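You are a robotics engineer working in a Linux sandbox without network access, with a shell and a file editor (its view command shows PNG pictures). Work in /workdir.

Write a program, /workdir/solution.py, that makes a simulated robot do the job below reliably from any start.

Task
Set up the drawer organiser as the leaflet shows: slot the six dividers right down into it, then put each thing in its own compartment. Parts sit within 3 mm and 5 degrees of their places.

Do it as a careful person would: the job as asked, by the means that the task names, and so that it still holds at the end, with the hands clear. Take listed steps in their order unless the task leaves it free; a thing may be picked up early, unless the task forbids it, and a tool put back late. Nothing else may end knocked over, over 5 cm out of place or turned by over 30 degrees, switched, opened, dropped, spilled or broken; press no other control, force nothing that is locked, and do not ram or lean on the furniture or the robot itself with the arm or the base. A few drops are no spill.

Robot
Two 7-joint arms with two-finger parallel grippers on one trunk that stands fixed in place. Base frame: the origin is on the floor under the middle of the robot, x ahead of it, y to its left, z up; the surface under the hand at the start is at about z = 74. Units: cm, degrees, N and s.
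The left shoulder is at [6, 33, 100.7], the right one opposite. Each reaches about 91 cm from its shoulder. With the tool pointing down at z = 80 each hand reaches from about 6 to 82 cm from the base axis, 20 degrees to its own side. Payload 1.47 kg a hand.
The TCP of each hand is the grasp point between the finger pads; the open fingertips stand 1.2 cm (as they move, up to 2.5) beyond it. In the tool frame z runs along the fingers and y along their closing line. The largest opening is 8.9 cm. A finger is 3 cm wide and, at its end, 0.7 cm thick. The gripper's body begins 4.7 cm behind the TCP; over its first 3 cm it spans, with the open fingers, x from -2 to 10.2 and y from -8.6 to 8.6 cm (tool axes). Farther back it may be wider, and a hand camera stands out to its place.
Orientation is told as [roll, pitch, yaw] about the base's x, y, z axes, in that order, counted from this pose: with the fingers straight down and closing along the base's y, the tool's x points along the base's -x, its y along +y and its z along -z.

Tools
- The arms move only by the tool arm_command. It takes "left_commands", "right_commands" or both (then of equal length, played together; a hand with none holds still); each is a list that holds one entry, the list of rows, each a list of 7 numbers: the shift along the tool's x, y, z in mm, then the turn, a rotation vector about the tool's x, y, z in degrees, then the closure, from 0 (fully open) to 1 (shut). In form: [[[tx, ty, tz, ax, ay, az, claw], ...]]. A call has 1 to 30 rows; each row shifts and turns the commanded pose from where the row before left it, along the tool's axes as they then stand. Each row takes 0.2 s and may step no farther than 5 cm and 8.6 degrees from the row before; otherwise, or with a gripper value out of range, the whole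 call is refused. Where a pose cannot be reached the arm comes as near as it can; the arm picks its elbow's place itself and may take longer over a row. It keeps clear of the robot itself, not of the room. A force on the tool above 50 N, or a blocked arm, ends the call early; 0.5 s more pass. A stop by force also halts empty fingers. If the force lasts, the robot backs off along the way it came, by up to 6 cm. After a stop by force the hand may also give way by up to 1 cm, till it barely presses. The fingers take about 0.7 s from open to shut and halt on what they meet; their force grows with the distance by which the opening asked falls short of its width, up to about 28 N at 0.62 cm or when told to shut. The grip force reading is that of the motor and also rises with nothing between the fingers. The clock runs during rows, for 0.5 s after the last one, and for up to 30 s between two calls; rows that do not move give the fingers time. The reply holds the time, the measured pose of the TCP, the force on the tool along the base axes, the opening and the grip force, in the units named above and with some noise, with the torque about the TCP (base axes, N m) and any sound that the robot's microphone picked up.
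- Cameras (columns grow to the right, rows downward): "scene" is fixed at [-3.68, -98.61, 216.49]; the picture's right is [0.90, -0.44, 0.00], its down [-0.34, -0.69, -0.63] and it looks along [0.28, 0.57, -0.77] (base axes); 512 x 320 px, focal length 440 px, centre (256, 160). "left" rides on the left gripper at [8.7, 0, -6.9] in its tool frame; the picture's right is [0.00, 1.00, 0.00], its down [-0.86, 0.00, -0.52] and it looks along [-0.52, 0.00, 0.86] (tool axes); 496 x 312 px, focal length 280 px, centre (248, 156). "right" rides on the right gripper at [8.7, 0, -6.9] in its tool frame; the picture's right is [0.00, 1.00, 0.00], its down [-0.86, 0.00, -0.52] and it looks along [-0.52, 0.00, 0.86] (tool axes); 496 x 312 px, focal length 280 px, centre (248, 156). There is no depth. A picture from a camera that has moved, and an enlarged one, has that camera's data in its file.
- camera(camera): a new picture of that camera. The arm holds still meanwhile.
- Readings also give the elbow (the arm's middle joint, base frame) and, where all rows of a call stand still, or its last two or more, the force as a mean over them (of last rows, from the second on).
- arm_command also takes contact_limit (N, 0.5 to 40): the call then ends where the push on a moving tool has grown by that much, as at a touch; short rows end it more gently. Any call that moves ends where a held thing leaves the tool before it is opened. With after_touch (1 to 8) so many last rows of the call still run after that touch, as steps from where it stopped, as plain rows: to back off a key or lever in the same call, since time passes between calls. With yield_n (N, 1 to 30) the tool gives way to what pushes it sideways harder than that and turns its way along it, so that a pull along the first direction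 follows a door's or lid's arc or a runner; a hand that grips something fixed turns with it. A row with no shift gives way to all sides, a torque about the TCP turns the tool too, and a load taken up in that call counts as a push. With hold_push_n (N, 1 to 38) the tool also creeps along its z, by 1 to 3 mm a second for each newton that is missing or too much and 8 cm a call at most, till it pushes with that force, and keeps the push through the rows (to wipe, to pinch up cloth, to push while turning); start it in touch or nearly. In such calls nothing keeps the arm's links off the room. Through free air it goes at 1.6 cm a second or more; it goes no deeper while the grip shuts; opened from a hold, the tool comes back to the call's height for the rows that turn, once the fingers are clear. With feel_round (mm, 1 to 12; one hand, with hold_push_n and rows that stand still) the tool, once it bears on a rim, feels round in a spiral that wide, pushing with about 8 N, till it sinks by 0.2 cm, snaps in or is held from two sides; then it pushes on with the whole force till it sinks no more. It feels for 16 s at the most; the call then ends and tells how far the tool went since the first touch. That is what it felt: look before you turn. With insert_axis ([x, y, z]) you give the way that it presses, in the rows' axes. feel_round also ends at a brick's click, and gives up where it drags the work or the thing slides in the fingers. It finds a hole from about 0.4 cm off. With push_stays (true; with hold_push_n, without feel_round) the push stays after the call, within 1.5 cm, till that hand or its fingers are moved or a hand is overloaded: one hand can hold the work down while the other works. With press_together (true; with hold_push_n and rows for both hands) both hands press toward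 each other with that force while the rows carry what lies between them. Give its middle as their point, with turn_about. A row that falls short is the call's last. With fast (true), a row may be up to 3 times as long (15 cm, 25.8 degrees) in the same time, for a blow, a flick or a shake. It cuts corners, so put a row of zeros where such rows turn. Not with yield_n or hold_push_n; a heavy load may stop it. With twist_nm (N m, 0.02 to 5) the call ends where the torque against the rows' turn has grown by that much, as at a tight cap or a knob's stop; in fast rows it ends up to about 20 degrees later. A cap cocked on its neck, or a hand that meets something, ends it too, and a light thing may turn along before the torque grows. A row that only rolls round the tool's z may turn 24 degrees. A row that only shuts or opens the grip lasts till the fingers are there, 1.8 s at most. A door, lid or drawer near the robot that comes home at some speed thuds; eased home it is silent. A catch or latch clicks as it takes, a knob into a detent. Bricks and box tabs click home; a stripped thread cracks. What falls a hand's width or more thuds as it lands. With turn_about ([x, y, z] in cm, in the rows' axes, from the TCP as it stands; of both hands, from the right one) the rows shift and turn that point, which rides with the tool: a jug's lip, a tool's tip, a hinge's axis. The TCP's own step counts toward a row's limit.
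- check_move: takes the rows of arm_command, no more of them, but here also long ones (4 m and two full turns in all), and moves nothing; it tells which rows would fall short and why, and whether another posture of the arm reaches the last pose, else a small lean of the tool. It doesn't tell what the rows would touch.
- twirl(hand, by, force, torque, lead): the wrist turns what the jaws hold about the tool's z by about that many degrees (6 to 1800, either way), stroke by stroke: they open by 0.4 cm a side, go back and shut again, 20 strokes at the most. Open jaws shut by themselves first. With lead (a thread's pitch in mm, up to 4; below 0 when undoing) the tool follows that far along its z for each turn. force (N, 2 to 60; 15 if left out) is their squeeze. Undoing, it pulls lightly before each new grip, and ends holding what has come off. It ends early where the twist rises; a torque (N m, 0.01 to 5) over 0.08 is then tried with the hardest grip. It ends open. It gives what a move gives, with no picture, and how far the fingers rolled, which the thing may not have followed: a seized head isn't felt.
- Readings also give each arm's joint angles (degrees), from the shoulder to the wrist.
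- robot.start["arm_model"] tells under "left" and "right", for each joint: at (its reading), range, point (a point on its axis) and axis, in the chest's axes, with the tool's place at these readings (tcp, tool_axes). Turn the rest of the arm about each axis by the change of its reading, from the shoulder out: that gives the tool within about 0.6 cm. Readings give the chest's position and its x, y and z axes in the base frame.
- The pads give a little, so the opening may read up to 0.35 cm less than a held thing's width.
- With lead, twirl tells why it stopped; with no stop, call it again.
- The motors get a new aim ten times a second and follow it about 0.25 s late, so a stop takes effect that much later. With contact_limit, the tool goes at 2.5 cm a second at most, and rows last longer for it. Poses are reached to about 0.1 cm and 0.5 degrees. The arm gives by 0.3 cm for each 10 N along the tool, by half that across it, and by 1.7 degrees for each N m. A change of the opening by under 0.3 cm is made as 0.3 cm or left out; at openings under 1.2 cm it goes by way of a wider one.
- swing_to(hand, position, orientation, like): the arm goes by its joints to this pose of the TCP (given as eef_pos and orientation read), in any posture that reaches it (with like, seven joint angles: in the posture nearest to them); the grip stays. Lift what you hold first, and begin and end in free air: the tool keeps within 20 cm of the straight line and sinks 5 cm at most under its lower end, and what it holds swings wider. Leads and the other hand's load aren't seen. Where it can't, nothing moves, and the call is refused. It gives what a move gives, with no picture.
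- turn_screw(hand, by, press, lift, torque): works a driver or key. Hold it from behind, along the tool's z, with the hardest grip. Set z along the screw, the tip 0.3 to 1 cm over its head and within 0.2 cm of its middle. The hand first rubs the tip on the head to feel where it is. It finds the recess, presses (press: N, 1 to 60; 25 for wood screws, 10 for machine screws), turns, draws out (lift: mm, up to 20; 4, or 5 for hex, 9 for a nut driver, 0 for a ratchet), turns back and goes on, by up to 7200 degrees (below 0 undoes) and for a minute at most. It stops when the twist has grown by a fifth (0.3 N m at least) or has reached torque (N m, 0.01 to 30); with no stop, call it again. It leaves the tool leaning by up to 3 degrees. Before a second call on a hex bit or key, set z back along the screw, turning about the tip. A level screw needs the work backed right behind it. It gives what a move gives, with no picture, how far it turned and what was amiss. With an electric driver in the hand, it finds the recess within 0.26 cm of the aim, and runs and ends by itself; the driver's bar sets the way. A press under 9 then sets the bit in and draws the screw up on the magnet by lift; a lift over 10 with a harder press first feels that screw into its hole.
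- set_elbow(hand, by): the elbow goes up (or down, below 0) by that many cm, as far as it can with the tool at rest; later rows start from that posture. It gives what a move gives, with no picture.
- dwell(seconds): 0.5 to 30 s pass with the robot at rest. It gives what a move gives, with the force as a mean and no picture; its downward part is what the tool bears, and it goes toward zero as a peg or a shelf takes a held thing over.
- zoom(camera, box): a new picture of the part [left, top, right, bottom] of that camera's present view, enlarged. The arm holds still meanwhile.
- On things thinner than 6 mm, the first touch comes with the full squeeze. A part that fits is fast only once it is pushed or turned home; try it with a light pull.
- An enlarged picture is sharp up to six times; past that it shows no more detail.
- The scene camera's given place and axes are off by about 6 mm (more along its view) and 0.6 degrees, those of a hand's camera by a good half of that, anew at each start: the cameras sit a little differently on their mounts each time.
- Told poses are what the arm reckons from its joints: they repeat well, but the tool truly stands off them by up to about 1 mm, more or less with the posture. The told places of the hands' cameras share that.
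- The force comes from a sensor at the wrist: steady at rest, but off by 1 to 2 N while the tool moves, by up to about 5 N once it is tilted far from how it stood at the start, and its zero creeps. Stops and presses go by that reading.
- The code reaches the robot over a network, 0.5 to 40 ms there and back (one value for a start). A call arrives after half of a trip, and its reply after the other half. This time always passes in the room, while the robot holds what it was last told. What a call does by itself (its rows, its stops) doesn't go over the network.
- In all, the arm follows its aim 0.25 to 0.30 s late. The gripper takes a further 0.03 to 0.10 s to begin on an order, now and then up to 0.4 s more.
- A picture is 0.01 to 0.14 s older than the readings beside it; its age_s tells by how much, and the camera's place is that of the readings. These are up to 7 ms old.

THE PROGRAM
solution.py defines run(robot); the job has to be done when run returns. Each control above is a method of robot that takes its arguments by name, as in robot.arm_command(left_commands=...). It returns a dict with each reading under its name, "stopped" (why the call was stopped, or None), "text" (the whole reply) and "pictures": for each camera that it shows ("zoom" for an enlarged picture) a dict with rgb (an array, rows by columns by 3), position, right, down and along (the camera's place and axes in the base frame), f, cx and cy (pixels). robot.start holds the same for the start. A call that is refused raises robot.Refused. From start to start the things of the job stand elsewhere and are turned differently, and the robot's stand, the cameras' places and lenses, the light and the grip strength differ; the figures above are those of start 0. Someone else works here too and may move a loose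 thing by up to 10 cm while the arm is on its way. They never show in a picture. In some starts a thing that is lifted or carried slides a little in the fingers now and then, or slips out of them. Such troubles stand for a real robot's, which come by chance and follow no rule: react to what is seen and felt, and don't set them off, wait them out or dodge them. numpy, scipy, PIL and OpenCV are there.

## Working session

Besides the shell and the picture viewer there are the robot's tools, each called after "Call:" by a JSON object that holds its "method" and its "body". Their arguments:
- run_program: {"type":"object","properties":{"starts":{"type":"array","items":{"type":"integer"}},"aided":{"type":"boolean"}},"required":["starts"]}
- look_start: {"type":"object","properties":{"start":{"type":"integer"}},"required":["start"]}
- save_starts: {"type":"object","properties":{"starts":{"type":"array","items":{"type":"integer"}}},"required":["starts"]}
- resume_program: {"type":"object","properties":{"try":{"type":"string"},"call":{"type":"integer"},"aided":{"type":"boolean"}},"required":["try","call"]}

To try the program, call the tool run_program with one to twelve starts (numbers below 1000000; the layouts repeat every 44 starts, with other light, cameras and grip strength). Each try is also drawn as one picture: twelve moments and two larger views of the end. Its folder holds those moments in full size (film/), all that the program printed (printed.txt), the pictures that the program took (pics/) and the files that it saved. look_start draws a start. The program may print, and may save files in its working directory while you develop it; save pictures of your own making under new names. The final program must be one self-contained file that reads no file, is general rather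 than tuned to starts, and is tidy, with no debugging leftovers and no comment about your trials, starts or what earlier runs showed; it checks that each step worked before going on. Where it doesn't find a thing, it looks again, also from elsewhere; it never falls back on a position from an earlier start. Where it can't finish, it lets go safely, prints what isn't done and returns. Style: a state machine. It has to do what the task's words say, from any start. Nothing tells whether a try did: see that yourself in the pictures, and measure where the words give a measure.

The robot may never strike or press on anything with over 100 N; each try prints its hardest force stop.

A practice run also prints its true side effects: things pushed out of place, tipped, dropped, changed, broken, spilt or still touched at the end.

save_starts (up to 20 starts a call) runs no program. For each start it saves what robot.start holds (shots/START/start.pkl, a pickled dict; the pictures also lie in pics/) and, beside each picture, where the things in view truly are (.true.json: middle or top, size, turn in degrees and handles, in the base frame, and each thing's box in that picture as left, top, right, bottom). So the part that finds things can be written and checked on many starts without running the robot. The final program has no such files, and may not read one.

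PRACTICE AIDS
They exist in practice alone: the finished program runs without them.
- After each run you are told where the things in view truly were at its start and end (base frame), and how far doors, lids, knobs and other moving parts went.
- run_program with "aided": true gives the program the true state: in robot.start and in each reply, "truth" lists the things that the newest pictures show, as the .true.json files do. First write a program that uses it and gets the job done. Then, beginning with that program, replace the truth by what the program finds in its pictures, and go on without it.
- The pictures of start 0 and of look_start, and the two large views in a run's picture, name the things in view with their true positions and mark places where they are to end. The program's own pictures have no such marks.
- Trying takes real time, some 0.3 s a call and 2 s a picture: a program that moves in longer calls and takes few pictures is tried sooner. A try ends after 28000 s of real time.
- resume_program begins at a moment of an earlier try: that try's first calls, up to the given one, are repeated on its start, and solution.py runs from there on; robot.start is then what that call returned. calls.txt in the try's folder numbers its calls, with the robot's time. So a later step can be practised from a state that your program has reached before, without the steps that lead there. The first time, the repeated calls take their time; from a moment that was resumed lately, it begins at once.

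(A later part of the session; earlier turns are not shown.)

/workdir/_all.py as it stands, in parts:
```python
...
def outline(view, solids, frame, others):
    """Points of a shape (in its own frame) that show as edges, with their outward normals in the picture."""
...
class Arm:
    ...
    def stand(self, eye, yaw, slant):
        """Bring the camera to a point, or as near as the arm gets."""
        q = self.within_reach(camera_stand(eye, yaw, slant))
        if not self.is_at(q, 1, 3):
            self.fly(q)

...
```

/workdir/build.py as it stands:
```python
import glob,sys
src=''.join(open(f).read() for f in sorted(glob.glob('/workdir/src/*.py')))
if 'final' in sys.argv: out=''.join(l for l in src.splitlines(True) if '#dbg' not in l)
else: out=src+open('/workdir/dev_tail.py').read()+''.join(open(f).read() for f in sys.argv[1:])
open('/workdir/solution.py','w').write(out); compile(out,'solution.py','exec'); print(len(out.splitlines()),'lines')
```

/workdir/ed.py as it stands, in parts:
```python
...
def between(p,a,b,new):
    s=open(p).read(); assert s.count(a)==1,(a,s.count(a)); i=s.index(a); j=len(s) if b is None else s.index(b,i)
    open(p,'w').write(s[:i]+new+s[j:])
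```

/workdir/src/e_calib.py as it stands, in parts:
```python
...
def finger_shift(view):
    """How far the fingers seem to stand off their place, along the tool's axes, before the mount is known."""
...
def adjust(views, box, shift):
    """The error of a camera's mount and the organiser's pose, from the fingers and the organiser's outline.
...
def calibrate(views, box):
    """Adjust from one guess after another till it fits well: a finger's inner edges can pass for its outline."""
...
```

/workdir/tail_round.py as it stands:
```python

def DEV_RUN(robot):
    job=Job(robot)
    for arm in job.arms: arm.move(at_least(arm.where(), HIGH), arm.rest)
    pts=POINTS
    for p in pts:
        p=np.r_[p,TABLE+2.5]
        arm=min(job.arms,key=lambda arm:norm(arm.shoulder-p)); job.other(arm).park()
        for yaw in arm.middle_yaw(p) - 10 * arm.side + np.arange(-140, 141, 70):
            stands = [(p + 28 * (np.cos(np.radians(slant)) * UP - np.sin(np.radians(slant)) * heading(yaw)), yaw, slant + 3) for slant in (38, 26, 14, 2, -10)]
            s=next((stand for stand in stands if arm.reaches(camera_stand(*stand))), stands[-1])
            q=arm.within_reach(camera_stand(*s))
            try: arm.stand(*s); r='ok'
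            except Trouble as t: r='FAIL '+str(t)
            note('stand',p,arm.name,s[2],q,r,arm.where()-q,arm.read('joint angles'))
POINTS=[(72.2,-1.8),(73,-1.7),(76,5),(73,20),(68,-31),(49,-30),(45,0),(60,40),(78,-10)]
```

```bash
cd /workdir && python - <<'EOF'
from ed import *
between('src/e_calib.py','def calibrate(views, box):',None,'''def calibrate(views, box):
    """The best adjustment from several first guesses: a finger's inner edges can pass for its outline."""
    shifts = [finger_shift(view) for view in views]
    tries = [adjust(views, box, shift) for shift in (np.median(shifts, axis=0), np.zeros(3), *shifts)]
    return max(tries, key=lambda result: result[1].support)
''')
EOF
sed -i 's/^        r=\[adjust.*/        r=[calibrate(views,box)]/' t38.py && OMP_NUM_THREADS=1 python t38.py; sed -i 's/^POINTS=.*/POINTS=[(72.2,-1.8),(73,-1.7),(76,5),(73,20),(78,-10),(80,10),(75,-30),(72,45),(36,-20),(36,20),(50,-58),(55,60)]/' tail_round.py; python build.py tail_round.py
```

```text
018_start20 best [ 0.24 -0.33  0.32 -0.08  0.    0.09] | 0.91(0.00) 1.4s
018_start20 best [ 0.09  0.4  -0.38 -0.12  0.2  -0.19] | 0.92(0.00) 1.5s
018_start21 best [-0.06 -0.02  0.18 -0.05  0.18  0.15] | 0.88(0.00) 1.3s
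018_start21 best [-0.41 -0.21  0.15  0.09  0.38 -0.3 ] | 0.90(0.00) 1.4s
018_start22 best [-0.31 -0.13 -0.19  0.07  0.    0.34] | 0.89(0.00) 1.4s
018_start22 best [-0.25  0.43 -0.48 -0.61 -0.24  0.11] | 0.88(0.00) 1.7s
018_start23 best [-0.02  0.21 -0.11 -0.1   0.18 -0.1 ] | 0.87(0.00) 1.3s
018_start23 best [ 0.13 -0.28  0.04  0.39  0.13  0.11] | 0.88(0.00) 1.4s
018_start24 best [-0.24 -0.58 -0.38  0.06  0.25  0.09] | 0.92(0.00) 1.4s
018_start24 best [-0.24 -0.04  0.26  0.4  -0.11 -0.05] | 0.93(0.00) 1.3s
018_start25 best [-0.3   0.1   0.11 -0.01  0.08 -0.37] | 0.90(0.00) 1.6s
018_start25 best [ 0.32 -0.05 -0.61 -0.13  0.26  0.18] | 0.86(0.00) 1.4s
018_start26 best [-0.4   0.22  0.52 -0.09 -0.07  0.08] | 0.83(0.00) 1.6s
018_start26 best [ 0.06  0.32 -0.03 -0.18  0.23  0.21] | 0.93(0.00) 1.4s
018_start27 best [-0.09 -0.05  0.18 -0.11  0.32 -0.16] | 0.86(0.00) 1.5s
018_start27 best [ 0.22  0.33 -0.18 -0.08  0.26 -0.16] | 0.90(0.00) 1.6s
018_start28 best [-0.52 -0.07  0.34 -0.06  0.24 -0.22] | 0.91(0.00) 1.4s
018_start28 best [-0.17 -0.02  0.16 -0.23  0.25 -0.27] | 0.89(0.00) 1.4s
018_start29 best [ 0.28 -0.16 -0.42 -0.24  0.1  -0.  ] | 0.85(0.00) 1.6s
018_start29 best [ 0.02 -0.02  0.19 -0.48  0.06 -0.07] | 0.93(0.00) 1.3s
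018_start30 best [-0.09  0.06  0.58 -0.26 -0.18 -0.  ] | 0.86(0.00) 1.3s
018_start30 best [ 0.01 -0.22 -0.35 -0.09  0.17 -0.46] | 0.92(0.00) 1.3s
018_start31 best [-0.03 -0.17 -0.39  0.11  0.29  0.5 ] | 0.92(0.00) 1.3s
018_start31 best [ 0.1   0.28 -0.27  0.1  -0.11 -0.06] | 0.89(0.00) 1.5s
022_start47 best [-0.06  0.22 -0.07  0.37  0.23 -0.25] | 0.89(0.00) 1.4s
022_start47 best [ 0.06 -0.08 -0.28 -0.    0.2   0.39] | 0.89(0.00) 1.3s
022_start55 best [-0.46 -0.1   0.83  0.16  0.12  0.01] | 0.88(0.00) 1.6s
022_start55 best [-0.3  -0.07  0.    0.01 -0.02 -0.18] | 0.90(0.00) 1.5s
022_start64 best [ 0.13 -0.05 -0.18  0.19  0.28  0.28] | 0.90(0.00) 1.3s
022_start64 best [-0.01 -0.2  -0.51 -0.21 -0.2  -0.08] | 0.92(0.00) 1.8s
022_start71 best [-0.13 -0.27 -0.34  0.01 -0.24 -0.16] | 0.90(0.00) 2.0s
022_start71 best [ 0.16 -0.01 -0.11 -0.03  0.11  0.24] | 0.88(0.00) 1.5s
1859 lines
```

Call:
{"method": "run_program", "body": {"starts": [64], "aided": true}}

```text
start 64: the program ran to its end; ended at 305 s after 102 calls; force stops 0; side effects: none; picture: runs/024_start64/film.png
truly, at the start (base frame, cm): drawer organiser middle [56.1, 11.5, 75.8], turned -91.0 degrees; long divider middle [61.0, 49.2, 76.0], turned 2.0 degrees; long divider middle [61.1, 46.0, 76.0], turned 2.0 degrees; cross divider middle [61.2, 42.8, 76.0], turned 2.0 degrees; cross divider middle [61.3, 39.6, 76.0], turned 2.0 degrees; cross divider middle [61.4, 36.4, 76.0], turned 2.0 degrees; short divider middle [61.5, 33.2, 76.0], turned 2.0 degrees; memo cube middle [57.3, -22.4, 76.5], turned -93.0 degrees; staple box middle [73.0, -1.7, 76.1], turned -87.0 degrees; paper clip tub middle [49.3, -30.2, 76.4], turned -90.0 degrees; hole punch middle [67.8, -11.2, 76.6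], turned 0.0 degrees; address stamp middle [61.4, -31.3, 77.3], turned 55.0 degrees; correction fluid bottle middle [76.0, 5.4, 77.7], turned -99.0 degrees; battery carton middle [49.0, -21.0, 77.0], turned -102.0 degrees; paste pot middle [73.4, 20.1, 77.0], turned 36.0 degrees; block rubber middle [68.2, -31.6, 75.4], turned 100.0 degrees
truly, at the end (base frame, cm): drawer organiser middle [56.1, 11.5, 75.8], turned -91.0 degrees; long divider middle [61.0, 49.2, 76.0], turned 2.0 degrees; long divider middle [61.1, 46.0, 76.0], turned 2.0 degrees; cross divider middle [61.2, 42.8, 76.0], turned 2.0 degrees; cross divider middle [61.3, 39.6, 76.0], turned 2.0 degrees; cross divider middle [61.4, 36.4, 76.0], turned 2.0 degrees; short divider middle [61.5, 33.2, 76.0], turned 2.0 degrees; memo cube middle [57.3, -22.4, 76.5], turned -93.0 degrees; staple box middle [73.0, -1.7, 76.1], turned -87.0 degrees; paper clip tub middle [49.3, -30.2, 76.4], turned -90.0 degrees; hole punch middle [67.8, -11.2, 76.6], turned 0.0 degrees; address stamp middle [61.4, -31.3, 77.3], turned 55.0 degrees; correction fluid bottle middle [76.0, 5.4, 77.7], turned -99.0 degrees; battery carton middle [49.0, -21.0, 77.0], turned -102.0 degrees; paste pot middle [73.4, 20.1, 77.0], turned 36.0 degrees; block rubber middle [68.2, -31.6, 75.4], turned 100.0 degrees
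```

```bash
cd /workdir && grep -c "stand.* ok" runs/024_start64/log.txt; grep "FAIL" runs/024_start64/log.txt | sed 's/\.00//g' | cut -c1-220
```

```text
60
```

```bash
cd /workdir && python build.py
```

```text
1843 lines
```

Call:
{"method": "run_program", "body": {"starts": [64,108,110,112,114,116,118,88,92,97,101,106], "aided": true}}

```text
start 64: the program ran to its end; ended at 1151 s after 620 calls; force stops 0; side effects: none; picture: runs/025_start64/film.png
truly, at the start (base frame, cm): drawer organiser middle [56.1, 11.5, 75.8], turned -91.0 degrees; long divider middle [61.0, 49.2, 76.0], turned 2.0 degrees; long divider middle [61.1, 46.0, 76.0], turned 2.0 degrees; cross divider middle [61.2, 42.8, 76.0], turned 2.0 degrees; cross divider middle [61.3, 39.6, 76.0], turned 2.0 degrees; cross divider middle [61.4, 36.4, 76.0], turned 2.0 degrees; short divider middle [61.5, 33.2, 76.0], turned 2.0 degrees; memo cube middle [57.3, -22.4, 76.5], turned -93.0 degrees; staple box middle [73.0, -1.7, 76.1], turned -87.0 degrees; paper clip tub middle [49.3, -30.2, 76.4], turned -90.0 degrees; hole punch middle [67.8, -11.2, 76.6], turned 0.0 degrees; address stamp middle [61.4, -31.3, 77.3], turned 55.0 degrees; correction fluid bottle middle [76.0, 5.4, 77.7], turned -99.0 degrees; battery carton middle [49.0, -21.0, 77.0], turned -102.0 degrees; paste pot middle [73.4, 20.1, 77.0], turned 36.0 degrees; block rubber middle [68.2, -31.6, 75.4], turned 100.0 degrees
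truly, at the end (base frame, cm): drawer organiser middle [56.1, 11.5, 75.8], turned -91.0 degrees; long divider middle [53.5, 11.5, 75.9], turned -91.0 degrees; long divider middle [58.7, 11.5, 75.9], turned -91.0 degrees; cross divider middle [56.3, 19.5, 75.9], turned -1.0 degrees; cross divider middle [56.0, 8.3, 75.9], turned -1.0 degrees; cross divider middle [56.2, 14.7, 75.9], turned -1.0 degrees; short divider middle [58.9, 3.4, 75.9], turned -1.0 degrees; memo cube middle [50.3, 22.8, 76.6], turned -91.0 degrees; staple box middle [50.2, 17.2, 76.2], turned -90.0 degrees; paper clip tub middle [50.1, 11.6, 76.5], turned -45.0 degrees; hole punch middle [49.9, 2.9, 76.7], turned 89.0 degrees; address stamp middle [56.4, 22.7, 77.4], turned 89.0 degrees; correction fluid bottle middle [56.1, 17.1, 77.8], turned -99.0 degrees; battery carton middle [56.1, 11.5, 77.1], turned -91.0 degrees; paste pot middle [56.0, 5.9, 77.1], turned 34.0 degrees; block rubber middle [55.9, 0.3, 75.5], turned 90.0 degrees
Slot: the left hand was stopped: stopped in row 6 (left hand): the held thing left the tool; the commanded pose is now the measured one
All parts are in their places.

start 108: the program ran to its end; ended at 1133 s after 612 calls; force stops 0; side effects: none; picture: runs/025_start108/film.png
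truly, at the start (base frame, cm): drawer organiser middle [56.1, 11.5, 75.8], turned -91.0 degrees; long divider middle [61.0, 49.2, 76.0], turned 2.0 degrees; long divider middle [61.1, 46.0, 76.0], turned 2.0 degrees; cross divider middle [61.2, 42.8, 76.0], turned 2.0 degrees; cross divider middle [61.3, 39.6, 76.0], turned 2.0 degrees; cross divider middle [61.4, 36.4, 76.0], turned 2.0 degrees; short divider middle [61.5, 33.2, 76.0], turned 2.0 degrees; memo cube middle [57.3, -22.4, 76.5], turned -94.0 degrees; staple box middle [73.0, -1.7, 76.1], turned -87.0 degrees; paper clip tub middle [49.3, -30.2, 76.4], turned -90.0 degrees; hole punch middle [67.8, -11.2, 76.6], turned 0.0 degrees; address stamp middle [61.4, -31.3, 77.3], turned 55.0 degrees; correction fluid bottle middle [76.0, 5.4, 77.7], turned -99.0 degrees; battery carton middle [49.0, -21.0, 77.0], turned -102.0 degrees; paste pot middle [73.4, 20.1, 77.0], turned 36.0 degrees; block rubber middle [68.2, -31.6, 75.4], turned 100.0 degrees
truly, at the end (base frame, cm): drawer organiser middle [56.2, 11.4, 75.8], turned -91.0 degrees; long divider middle [58.7, 11.4, 75.9], turned -91.0 degrees; long divider middle [53.5, 11.5, 75.9], turned -91.0 degrees; cross divider middle [56.2, 14.6, 75.9], turned -1.0 degrees; cross divider middle [56.3, 19.4, 75.9], turned -1.0 degrees; cross divider middle [56.1, 8.2, 75.9], turned -1.0 degrees; short divider middle [59.0, 3.3, 75.9], turned -1.0 degrees; memo cube middle [50.3, 22.7, 76.6], turned -91.0 degrees; staple box middle [50.3, 17.2, 76.2], turned -90.0 degrees; paper clip tub middle [50.2, 11.6, 76.5], turned -91.0 degrees; hole punch middle [49.9, 2.8, 76.7], turned 89.0 degrees; address stamp middle [56.4, 22.6, 77.4], turned 89.0 degrees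; correction fluid bottle middle [56.2, 17.0, 77.8], turned -99.0 degrees; battery carton middle [56.1, 11.4, 77.1], turned -91.0 degrees; paste pot middle [56.1, 5.9, 77.1], turned 35.0 degrees; block rubber middle [55.9, 0.2, 75.5], turned 89.0 degrees
All parts are in their places.

start 110: the program ran to its end; ended at 1103 s after 596 calls; force stops 0; side effects: none; picture: runs/025_start110/film.png
truly, at the start (base frame, cm): drawer organiser middle [55.0, -1.4, 75.8], turned -87.0 degrees; long divider middle [59.5, 34.3, 76.0], turned 2.0 degrees; long divider middle [59.7, 31.1, 76.0], turned 2.0 degrees; cross divider middle [59.8, 27.9, 76.0], turned 2.0 degrees; cross divider middle [59.9, 24.7, 76.0], turned 2.0 degrees; cross divider middle [60.0, 21.5, 76.0], turned 2.0 degrees; short divider middle [60.1, 18.3, 76.0], turned 2.0 degrees; memo cube middle [58.3, -34.4, 76.5], turned 81.0 degrees; staple box middle [73.0, -16.7, 76.1], turned -87.0 degrees; paper clip tub middle [49.3, -45.2, 76.4], turned -90.0 degrees; hole punch middle [67.8, -26.2, 76.6], turned 0.0 degrees; address stamp middle [59.0, -45.2, 77.3], turned -70.0 degrees; correction fluid bottle middle [73.0, -9.7, 77.7], turned -90.0 degrees; battery carton middle [49.0, -36.0, 77.0], turned -102.0 degrees; paste pot middle [75.9, 4.9, 77.0], turned -130.0 degrees; block rubber middle [68.8, -44.8, 75.4], turned -115.0 degrees
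truly, at the end (base frame, cm): drawer organiser middle [55.0, -1.5, 75.8], turned -88.0 degrees; long divider middle [52.4, -1.6, 75.9], turned -88.0 degrees; long divider middle [57.6, -1.4, 75.9], turned -88.0 degrees; cross divider middle [54.7, 6.5, 75.9], turned 2.0 degrees; cross divider middle [54.8, 1.7, 75.9], turned 2.0 degrees; cross divider middle [55.1, -4.7, 75.9], turned 2.0 degrees; short divider middle [58.4, -9.4, 75.9], turned 2.0 degrees; staple box middle [48.8, 3.8, 76.2], turned -87.0 degrees; paper clip tub middle [49.0, -1.7, 76.5], turned -14.0 degrees; hole punch middle [49.2, -10.6, 76.7], turned 92.0 degrees; address stamp middle [54.6, 9.7, 77.4], turned -88.0 degrees; correction fluid bottle middle [54.7, 4.0, 77.8], turned -87.0 degrees; battery carton middle [55.0, -1.5, 77.1], turned -88.0 degrees; paste pot middle [55.2, -7.1, 77.1], turned -127.0 degrees; block rubber middle [55.4, -12.7, 75.5], turned -88.0 degrees; washi tape roll middle [60.5, 10.0, 76.0], turned -14.0 degrees
Place: the right hand was stopped: stopped in row 5 (right hand): the held thing left the tool; the commanded pose is now the measured one
All parts are in their places.

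start 112: the program ran to its end; ended at 1073 s after 600 calls; force stops 0; side effects: none; picture: runs/025_start112/film.png
truly, at the start (base frame, cm): drawer organiser middle [44.6, 11.4, 75.8], turned -90.0 degrees; long divider middle [49.5, 48.5, 76.0], turned 0.0 degrees; long divider middle [49.5, 45.3, 76.0], turned 0.0 degrees; cross divider middle [49.5, 42.1, 76.0], turned 0.0 degrees; cross divider middle [49.5, 38.9, 76.0], turned 0.0 degrees; cross divider middle [49.5, 35.7, 76.0], turned 0.0 degrees; short divider middle [49.5, 32.5, 76.0], turned 0.0 degrees; memo cube middle [45.3, -22.2, 76.5], turned -54.0 degrees; staple box middle [64.5, -1.3, 76.1], turned -76.0 degrees; paper clip tub middle [37.4, -33.2, 76.4], turned 122.0 degrees; hole punch middle [56.8, -11.6, 76.6], turned 1.0 degrees; address stamp middle [49.2, -31.9, 77.3], turned 120.0 degrees; correction fluid bottle middle [63.5, 6.8, 77.7], turned 55.0 degrees; battery carton middle [36.3, -23.0, 77.0], turned -60.0 degrees; paste pot middle [61.5, 19.7, 77.0], turned 113.0 degrees; block rubber middle [56.7, -30.3, 75.4], turned -151.0 degrees
truly, at the end (base frame, cm): drawer organiser middle [44.6, 11.3, 75.8], turned -89.0 degrees; long divider middle [47.2, 11.3, 75.9], turned -89.0 degrees; long divider middle [42.0, 11.2, 75.9], turned -89.0 degrees; cross divider middle [44.6, 19.3, 75.9], turned 1.0 degrees; cross divider middle [44.6, 14.5, 75.9], turned 0.0 degrees; cross divider middle [44.7, 8.1, 75.9], turned 1.0 degrees; short divider middle [47.8, 3.3, 75.9], turned 1.0 degrees; memo cube middle [38.5, 22.4, 76.6], turned 1.0 degrees; staple box middle [38.6, 16.9, 76.2], turned -91.0 degrees; paper clip tub middle [38.7, 11.3, 76.5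], turned 138.0 degrees; hole punch middle [38.7, 2.3, 76.7], turned 90.0 degrees; address stamp middle [44.5, 22.5, 77.4], turned 91.0 degrees; correction fluid bottle middle [44.6, 16.9, 77.8], turned 55.0 degrees; battery carton middle [44.6, 11.3, 77.1], turned -89.0 degrees; paste pot middle [44.8, 5.6, 77.1], turned 100.0 degrees; block rubber middle [44.8, 0.1, 75.5], turned -90.0 degrees
All parts are in their places.

start 114: the program ran to its end; ended at 1098 s after 586 calls; force stops 0; side effects: none; picture: runs/025_start114/film.png
truly, at the start (base frame, cm): drawer organiser middle [38.2, 1.2, 75.8], turned -93.0 degrees; long divider middle [41.6, 38.7, 76.0], turned -1.0 degrees; long divider middle [41.6, 35.5, 76.0], turned -1.0 degrees; cross divider middle [41.5, 32.3, 76.0], turned -1.0 degrees; cross divider middle [41.5, 29.1, 76.0], turned -1.0 degrees; cross divider middle [41.5, 25.9, 76.0], turned -1.0 degrees; short divider middle [41.4, 22.7, 76.0], turned -1.0 degrees; memo cube middle [42.2, -31.6, 76.5], turned -79.0 degrees; staple box middle [58.0, -11.7, 76.1], turned -87.0 degrees; paper clip tub middle [33.3, -41.2, 76.4], turned -88.0 degrees; hole punch middle [50.9, -21.5, 76.6], turned 2.0 degrees; address stamp middle [40.7, -40.2, 77.3], turned 114.0 degrees; correction fluid bottle middle [58.0, -4.7, 77.7], turned -90.0 degrees; battery carton middle [32.6, -32.1, 77.0], turned -100.0 degrees; paste pot middle [58.0, 9.3, 77.0], turned -90.0 degrees; block rubber middle [49.5, -38.7, 75.4], turned 88.0 degrees
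truly, at the end (base frame, cm): drawer organiser middle [38.2, 1.0, 75.8], turned -93.0 degrees; long divider middle [35.6, 1.1, 75.9], turned -93.0 degrees; long divider middle [40.8, 0.8, 75.9], turned -93.0 degrees; cross divider middle [38.4, 4.2, 75.9], turned -3.0 degrees; cross divider middle [38.6, 9.0, 75.9], turned -3.0 degrees; cross divider middle [38.1, -2.2, 75.9], turned -3.0 degrees; short divider middle [40.9, -7.2, 75.9], turned -2.0 degrees; memo cube middle [32.8, 12.4, 76.6], turned -92.0 degrees; staple box middle [32.5, 6.8, 76.2], turned -92.0 degrees; paper clip tub middle [32.2, 1.3, 76.5], turned -30.0 degrees; hole punch middle [31.8, -7.6, 76.7], turned 87.0 degrees; address stamp middle [38.7, 12.1, 77.4], turned 87.0 degrees; correction fluid bottle middle [38.4, 6.6, 77.8], turned -93.0 degrees; battery carton middle [38.2, 1.0, 77.1], turned -92.0 degrees; paste pot middle [38.0, -4.6, 77.1], turned -93.0 degrees; block rubber middle [37.7, -10.2, 75.5], turned 89.0 degrees
All parts are in their places.

start 116: the program ran to its end; ended at 2236 s after 1101 calls; force stops 0; side effects: none; picture: runs/025_start116/film.png
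truly, at the start (base frame, cm): drawer organiser middle [52.9, 17.3, 75.8], turned -93.0 degrees; long divider middle [59.5, 53.5, 76.0], turned 0.0 degrees; long divider middle [59.5, 50.3, 76.0], turned 0.0 degrees; cross divider middle [59.5, 47.1, 76.0], turned 0.0 degrees; cross divider middle [59.5, 43.9, 76.0], turned 0.0 degrees; cross divider middle [59.5, 40.7, 76.0], turned 0.0 degrees; short divider middle [59.5, 37.5, 76.0], turned 0.0 degrees; memo cube middle [56.1, -17.7, 76.5], turned 9.0 degrees; staple box middle [73.0, 3.3, 76.1], turned -87.0 degrees; paper clip tub middle [49.2, -28.0, 76.4], turned -84.0 degrees; hole punch middle [65.6, -7.2, 76.6], turned 6.0 degrees; address stamp middle [58.9, -27.0, 77.3], turned -64.0 degrees; correction fluid bottle middle [74.0, 8.9, 77.7], turned 7.0 degrees; battery carton middle [46.3, -17.7, 77.0], turned 38.0 degrees; paste pot middle [75.6, 23.5, 77.0], turned -81.0 degrees; block rubber middle [64.7, -24.3, 75.4], turned 101.0 degrees
truly, at the end (base frame, cm): drawer organiser middle [52.9, 17.2, 75.8], turned -93.0 degrees; long divider middle [55.5, 17.1, 75.9], turned -93.0 degrees; long divider middle [50.3, 17.4, 75.9], turned -93.0 degrees; cross divider middle [53.4, 25.2, 75.9], turned -3.0 degrees; cross divider middle [53.1, 20.4, 75.9], turned -3.0 degrees; cross divider middle [52.8, 14.0, 75.9], turned -3.0 degrees; short divider middle [55.6, 9.1, 75.9], turned -3.0 degrees; memo cube middle [56.1, -17.7, 76.5], turned 9.0 degrees; staple box middle [47.2, 23.1, 76.2], turned -92.0 degrees; hole punch middle [65.6, -7.2, 76.6], turned 6.0 degrees; address stamp middle [53.6, 28.5, 77.4], turned -93.0 degrees; correction fluid bottle middle [53.2, 22.8, 77.8], turned 6.0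 degrees; battery carton middle [46.3, -17.7, 77.0], turned 38.0 degrees; paste pot middle [52.6, 11.7, 77.1], turned -82.0 degrees; block rubber middle [64.7, -24.3, 75.4], turned 101.0 degrees; washi tape roll middle [59.6, 28.0, 76.0], turned -101.0 degrees
Find: the block rubber is not to be seen
Find: the block rubber is not to be seen
Find: the block rubber is not to be seen
Pick: the fingers did not close on the battery carton
Pick: the battery carton is not where it was
Pick: the battery carton is not where it was
Find: the memo cube is not to be seen
Find: the memo cube is not to be seen
CRASH

start 118: the program ran to its end; ended at 1055 s after 583 calls; force stops 0; side effects: none; picture: runs/025_start118/film.png
truly, at the start (base frame, cm): drawer organiser middle [44.0, 10.6, 75.8], turned -90.0 degrees; long divider middle [49.5, 48.5, 76.0], turned 0.0 degrees; long divider middle [49.5, 45.3, 76.0], turned 0.0 degrees; cross divider middle [49.5, 42.1, 76.0], turned 0.0 degrees; cross divider middle [49.5, 38.9, 76.0], turned 0.0 degrees; cross divider middle [49.5, 35.7, 76.0], turned 0.0 degrees; short divider middle [49.5, 32.5, 76.0], turned 0.0 degrees; memo cube middle [50.7, -22.0, 76.5], turned 89.0 degrees; staple box middle [64.2, -1.6, 76.1], turned 23.0 degrees; paper clip tub middle [38.7, -32.0, 76.4], turned -87.0 degrees; hole punch middle [56.3, -12.2, 76.6], turned 3.0 degrees; address stamp middle [48.4, -31.6, 77.3], turned -67.0 degrees; correction fluid bottle middle [63.0, 5.3, 77.7], turned -90.0 degrees; battery carton middle [36.1, -24.3, 77.0], turned 71.0 degrees; paste pot middle [61.5, 20.2, 77.0], turned 44.0 degrees; block rubber middle [56.8, -29.1, 75.4], turned -123.0 degrees
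truly, at the end (base frame, cm): drawer organiser middle [44.1, 10.7, 75.8], turned -90.0 degrees; long divider middle [41.5, 10.7, 75.9], turned -90.0 degrees; long divider middle [46.7, 10.7, 75.9], turned -90.0 degrees; cross divider middle [44.2, 13.9, 75.9], turned 0.0 degrees; cross divider middle [44.1, 18.6, 75.9], turned 0.0 degrees; cross divider middle [44.2, 7.4, 75.9], turned 0.0 degrees; short divider middle [47.2, 2.7, 75.9], turned 0.0 degrees; staple box middle [38.1, 16.2, 76.2], turned 91.0 degrees; paper clip tub middle [38.2, 10.6, 76.5], turned -89.0 degrees; hole punch middle [38.1, 1.9, 76.7], turned 90.0 degrees; address stamp middle [44.1, 21.8, 77.4], turned -91.0 degrees; correction fluid bottle middle [44.1, 16.3, 77.8], turned -91.0 degrees; battery carton middle [44.2, 10.7, 77.1], turned 90.0 degrees; paste pot middle [44.3, 5.0, 77.1], turned 33.0 degrees; block rubber middle [44.2, -0.5, 75.5], turned -91.0 degrees; washi tape roll middle [50.2, 21.8, 76.0], turned -72.0 degrees
All parts are in their places.

start 88: the program ran to its end; ended at 1176 s after 646 calls; force stops 0; side effects: none; picture: runs/025_start88/film.png
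truly, at the start (base frame, cm): drawer organiser middle [45.9, 5.0, 75.8], turned -90.0 degrees; long divider middle [49.5, 43.5, 76.0], turned 0.0 degrees; long divider middle [49.5, 40.3, 76.0], turned 0.0 degrees; cross divider middle [49.5, 37.1, 76.0], turned 0.0 degrees; cross divider middle [49.5, 33.9, 76.0], turned 0.0 degrees; cross divider middle [49.5, 30.7, 76.0], turned 0.0 degrees; short divider middle [49.5, 27.5, 76.0], turned 0.0 degrees; memo cube middle [45.2, -27.1, 76.5], turned 46.0 degrees; staple box middle [63.0, -6.7, 76.1], turned -87.0 degrees; paper clip tub middle [36.0, -37.2, 76.4], turned -12.0 degrees; hole punch middle [55.8, -17.7, 76.6], turned 2.0 degrees; address stamp middle [47.7, -37.0, 77.3], turned -68.0 degrees; correction fluid bottle middle [62.4, -1.1, 77.7], turned -57.0 degrees; battery carton middle [37.3, -28.2, 77.0], turned -100.0 degrees; paste pot middle [65.5, 13.6, 77.0], turned -74.0 degrees; block rubber middle [57.4, -36.3, 75.4], turned -113.0 degrees
truly, at the end (base frame, cm): drawer organiser middle [46.0, 4.9, 75.8], turned -90.0 degrees; long divider middle [48.7, 4.9, 75.9], turned -90.0 degrees; long divider middle [43.5, 4.9, 75.9], turned -90.0 degrees; cross divider middle [46.0, 1.7, 75.9], turned 0.0 degrees; cross divider middle [46.1, 12.9, 75.9], turned 0.0 degrees; cross divider middle [46.1, 8.1, 75.9], turned 0.0 degrees; short divider middle [49.1, -3.1, 75.9], turned 0.0 degrees; staple box middle [40.1, 10.5, 76.2], turned -89.0 degrees; hole punch middle [40.0, -3.9, 76.7], turned 90.0 degrees; address stamp middle [46.0, 16.1, 77.4], turned -90.0 degrees; correction fluid bottle middle [46.1, 10.5, 77.8], turned -58.0 degrees; battery carton middle [46.1, 4.9, 77.1], turned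 -90.0 degrees; paste pot middle [46.0, -0.8, 77.1], turned -74.0 degrees; washi tape roll middle [52.1, 16.1, 76.0], turned -62.0 degrees; drawing pin box middle [52.1, 10.5, 76.2], turned -90.0 degrees; rubber band tub middle [52.1, 4.8, 76.8], turned -73.0 degrees
Pick: the left hand was stopped: stopped in row 7 (left hand): the held thing left the tool; the commanded pose is now the measured one
All parts are in their places.

start 92: the program ran to its end; ended at 1264 s after 662 calls; force stops 0; side effects: none; picture: runs/025_start92/film.png
truly, at the start (base frame, cm): drawer organiser middle [48.9, 18.0, 75.8], turned -91.0 degrees; long divider middle [54.8, 53.7, 76.0], turned 0.0 degrees; long divider middle [54.8, 50.5, 76.0], turned 0.0 degrees; cross divider middle [54.9, 47.3, 76.0], turned 0.0 degrees; cross divider middle [54.9, 44.1, 76.0], turned 0.0 degrees; cross divider middle [54.9, 40.9, 76.0], turned 0.0 degrees; short divider middle [54.9, 37.7, 76.0], turned 0.0 degrees; memo cube middle [57.0, -16.9, 76.5], turned -83.0 degrees; staple box middle [68.0, 3.3, 76.1], turned -87.0 degrees; paper clip tub middle [44.3, -25.2, 76.4], turned -90.0 degrees; hole punch middle [62.8, -6.2, 76.6], turned 0.0 degrees; address stamp middle [56.3, -26.8, 77.3], turned -159.0 degrees; correction fluid bottle middle [69.6, 9.2, 77.7], turned -162.0 degrees; battery carton middle [44.0, -16.0, 77.0], turned -102.0 degrees; paste pot middle [68.0, 24.3, 77.0], turned -90.0 degrees; block rubber middle [63.8, -24.8, 75.4], turned -115.0 degrees
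truly, at the end (base frame, cm): drawer organiser middle [48.9, 17.9, 75.8], turned -92.0 degrees; long divider middle [46.3, 18.0, 75.9], turned -92.0 degrees; long divider middle [51.5, 17.8, 75.9], turned -92.0 degrees; cross divider middle [48.8, 14.7, 75.9], turned -2.0 degrees; cross divider middle [49.0, 21.1, 75.9], turned -2.0 degrees; cross divider middle [49.2, 25.8, 75.9], turned -2.0 degrees; short divider middle [51.7, 9.8, 75.9], turned -2.0 degrees; memo cube middle [43.3, 29.3, 76.6], turned -3.0 degrees; staple box middle [43.1, 23.6, 76.2], turned -92.0 degrees; paper clip tub middle [42.9, 18.0, 76.5], turned -47.0 degrees; hole punch middle [42.5, 9.2, 76.7], turned 88.0 degrees; address stamp middle [49.4, 29.0, 77.4], turned -92.0 degrees; correction fluid bottle middle [49.1, 23.5, 77.8], turned -166.0 degrees; battery carton middle [48.9, 17.8, 77.1], turned -92.0 degrees; paste pot middle [48.7, 12.2, 77.1], turned -93.0 degrees; block rubber middle [48.5, 6.7, 75.5], turned -92.0 degrees
Slot: the left hand was stopped: stopped in row 5 (left hand): the held thing left the tool; the commanded pose is now the measured one
All parts are in their places.

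start 97: the program ran to its end; ended at 1138 s after 601 calls; force stops 0; side effects: none; picture: runs/025_start97/film.png
truly, at the start (base frame, cm): drawer organiser middle [52.7, 10.6, 75.8], turned -89.0 degrees; long divider middle [59.5, 48.5, 76.0], turned 0.0 degrees; long divider middle [59.5, 45.3, 76.0], turned 0.0 degrees; cross divider middle [59.5, 42.1, 76.0], turned 0.0 degrees; cross divider middle [59.5, 38.9, 76.0], turned 0.0 degrees; cross divider middle [59.5, 35.7, 76.0], turned 0.0 degrees; short divider middle [59.5, 32.5, 76.0], turned 0.0 degrees; memo cube middle [59.6, -19.8, 76.5], turned -176.0 degrees; staple box middle [73.0, -1.7, 76.1], turned -87.0 degrees; paper clip tub middle [49.3, -30.2, 76.4], turned -90.0 degrees; hole punch middle [67.8, -11.2, 76.6], turned 0.0 degrees; address stamp middle [59.0, -30.2, 77.3], turned -70.0 degrees; correction fluid bottle middle [73.0, 5.3, 77.7], turned -90.0 degrees; battery carton middle [49.0, -21.0, 77.0], turned -102.0 degrees; paste pot middle [73.0, 19.3, 77.0], turned -90.0 degrees; block rubber middle [66.3, -28.9, 75.4], turned 78.0 degrees
truly, at the end (base frame, cm): drawer organiser middle [52.7, 10.4, 75.8], turned -89.0 degrees; long divider middle [50.1, 10.4, 75.9], turned -89.0 degrees; long divider middle [55.3, 10.4, 75.9], turned -89.0 degrees; cross divider middle [52.6, 18.4, 75.9], turned 1.0 degrees; cross divider middle [52.7, 13.6, 75.9], turned 1.0 degrees; cross divider middle [52.8, 7.2, 75.9], turned 1.0 degrees; short divider middle [55.9, 2.5, 75.9], turned 1.0 degrees; memo cube middle [46.5, 21.5, 76.6], turned -180.0 degrees; staple box middle [46.7, 15.9, 76.2], turned -89.0 degrees; paper clip tub middle [46.7, 10.2, 76.5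], turned -59.0 degrees; hole punch middle [46.7, 1.5, 76.7], turned 91.0 degrees; address stamp middle [52.7, 21.7, 77.4], turned -88.0 degrees; correction fluid bottle middle [52.7, 15.9, 77.8], turned -90.0 degrees; battery carton middle [52.7, 10.4, 77.1], turned -89.0 degrees; paste pot middle [52.8, 4.8, 77.1], turned -107.0 degrees; block rubber middle [52.9, -0.8, 75.5], turned 89.0 degrees
Place: the right hand was stopped: stopped in row 22 (right hand): the held thing left the tool; the commanded pose is now the measured one
All parts are in their places.

start 101: the program ran to its end; ended at 1111 s after 593 calls; force stops 0; side effects: none; picture: runs/025_start101/film.png
truly, at the start (base frame, cm): drawer organiser middle [55.3, 14.0, 75.8], turned -94.0 degrees; long divider middle [59.5, 53.5, 76.0], turned 0.0 degrees; long divider middle [59.5, 50.3, 76.0], turned 0.0 degrees; cross divider middle [59.5, 47.1, 76.0], turned 0.0 degrees; cross divider middle [59.5, 43.9, 76.0], turned 0.0 degrees; cross divider middle [59.5, 40.7, 76.0], turned 0.0 degrees; short divider middle [59.5, 37.5, 76.0], turned 0.0 degrees; memo cube middle [52.4, -19.6, 76.5], turned 92.0 degrees; staple box middle [73.0, 3.3, 76.1], turned -87.0 degrees; paper clip tub middle [48.6, -27.6, 76.4], turned -89.0 degrees; hole punch middle [66.8, -8.4, 76.6], turned 1.0 degrees; address stamp middle [60.4, -18.1, 77.3], turned 96.0 degrees; correction fluid bottle middle [76.0, 8.9, 77.7], turned -64.0 degrees; battery carton middle [45.5, -20.1, 77.0], turned 100.0 degrees; paste pot middle [73.0, 24.3, 77.0], turned -90.0 degrees; block rubber middle [68.1, -27.0, 75.4], turned -114.0 degrees
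truly, at the end (base frame, cm): drawer organiser middle [55.3, 13.9, 75.8], turned -94.0 degrees; long divider middle [52.7, 14.1, 75.9], turned -94.0 degrees; long divider middle [57.9, 13.7, 75.9], turned -94.0 degrees; cross divider middle [55.1, 10.7, 75.9], turned -4.0 degrees; cross divider middle [55.9, 21.9, 75.9], turned -4.0 degrees; cross divider middle [55.5, 17.1, 75.9], turned -4.0 degrees; short divider middle [57.8, 5.7, 75.9], turned -4.0 degrees; memo cube middle [50.1, 25.5, 76.6], turned 87.0 degrees; staple box middle [49.7, 19.8, 76.2], turned -94.0 degrees; paper clip tub middle [49.3, 14.3, 76.5], turned -78.0 degrees; hole punch middle [48.6, 5.5, 76.7], turned 86.0 degrees; address stamp middle [56.1, 25.0, 77.4], turned 85.0 degrees; correction fluid bottle middle [55.8, 19.5, 77.8], turned -67.0 degrees; battery carton middle [55.4, 13.9, 77.1], turned 86.0 degrees; paste pot middle [55.0, 8.3, 77.1], turned -94.0 degrees; block rubber middle [54.6, 2.6, 75.5], turned -94.0 degrees
All parts are in their places.

start 106: the program ran to its end; ended at 1074 s after 587 calls; force stops 0; side effects: none; picture: runs/025_start106/film.png
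truly, at the start (base frame, cm): drawer organiser middle [49.9, 5.8, 75.8], turned -93.0 degrees; long divider middle [54.5, 43.5, 76.0], turned 0.0 degrees; long divider middle [54.5, 40.3, 76.0], turned 0.0 degrees; cross divider middle [54.5, 37.1, 76.0], turned 0.0 degrees; cross divider middle [54.5, 33.9, 76.0], turned 0.0 degrees; cross divider middle [54.5, 30.7, 76.0], turned 0.0 degrees; short divider middle [54.5, 27.5, 76.0], turned 0.0 degrees; memo cube middle [51.3, -26.7, 76.5], turned 120.0 degrees; staple box middle [68.0, -6.7, 76.1], turned -87.0 degrees; paper clip tub middle [44.3, -35.2, 76.4], turned -90.0 degrees; hole punch middle [62.8, -16.2, 76.6], turned 0.0 degrees; address stamp middle [54.0, -35.2, 77.3], turned -70.0 degrees; correction fluid bottle middle [68.0, 0.3, 77.7], turned -90.0 degrees; battery carton middle [44.0, -26.0, 77.0], turned -102.0 degrees; paste pot middle [68.0, 14.3, 77.0], turned -90.0 degrees; block rubber middle [60.4, -36.1, 75.4], turned -101.0 degrees
truly, at the end (base frame, cm): drawer organiser middle [50.0, 5.6, 75.8], turned -93.0 degrees; long divider middle [47.4, 5.7, 75.9], turned -93.0 degrees; long divider middle [52.6, 5.5, 75.9], turned -93.0 degrees; cross divider middle [50.2, 8.8, 75.9], turned -3.0 degrees; cross divider middle [50.4, 13.6, 75.9], turned -3.0 degrees; cross divider middle [49.8, 2.4, 75.9], turned -3.0 degrees; short divider middle [52.6, -2.5, 75.9], turned -3.0 degrees; staple box middle [44.3, 11.5, 76.2], turned -94.0 degrees; paper clip tub middle [43.9, 5.9, 76.5], turned -33.0 degrees; hole punch middle [43.5, -2.9, 76.7], turned 87.0 degrees; address stamp middle [50.7, 16.9, 77.4], turned -93.0 degrees; correction fluid bottle middle [50.3, 11.2, 77.8], turned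 -93.0 degrees; battery carton middle [50.0, 5.6, 77.1], turned -93.0 degrees; paste pot middle [49.7, 0.0, 77.1], turned -95.0 degrees; block rubber middle [49.5, -5.6, 75.5], turned -96.0 degrees; washi tape roll middle [56.6, 16.5, 76.0], turned -63.0 degrees
All parts are in their places.
```

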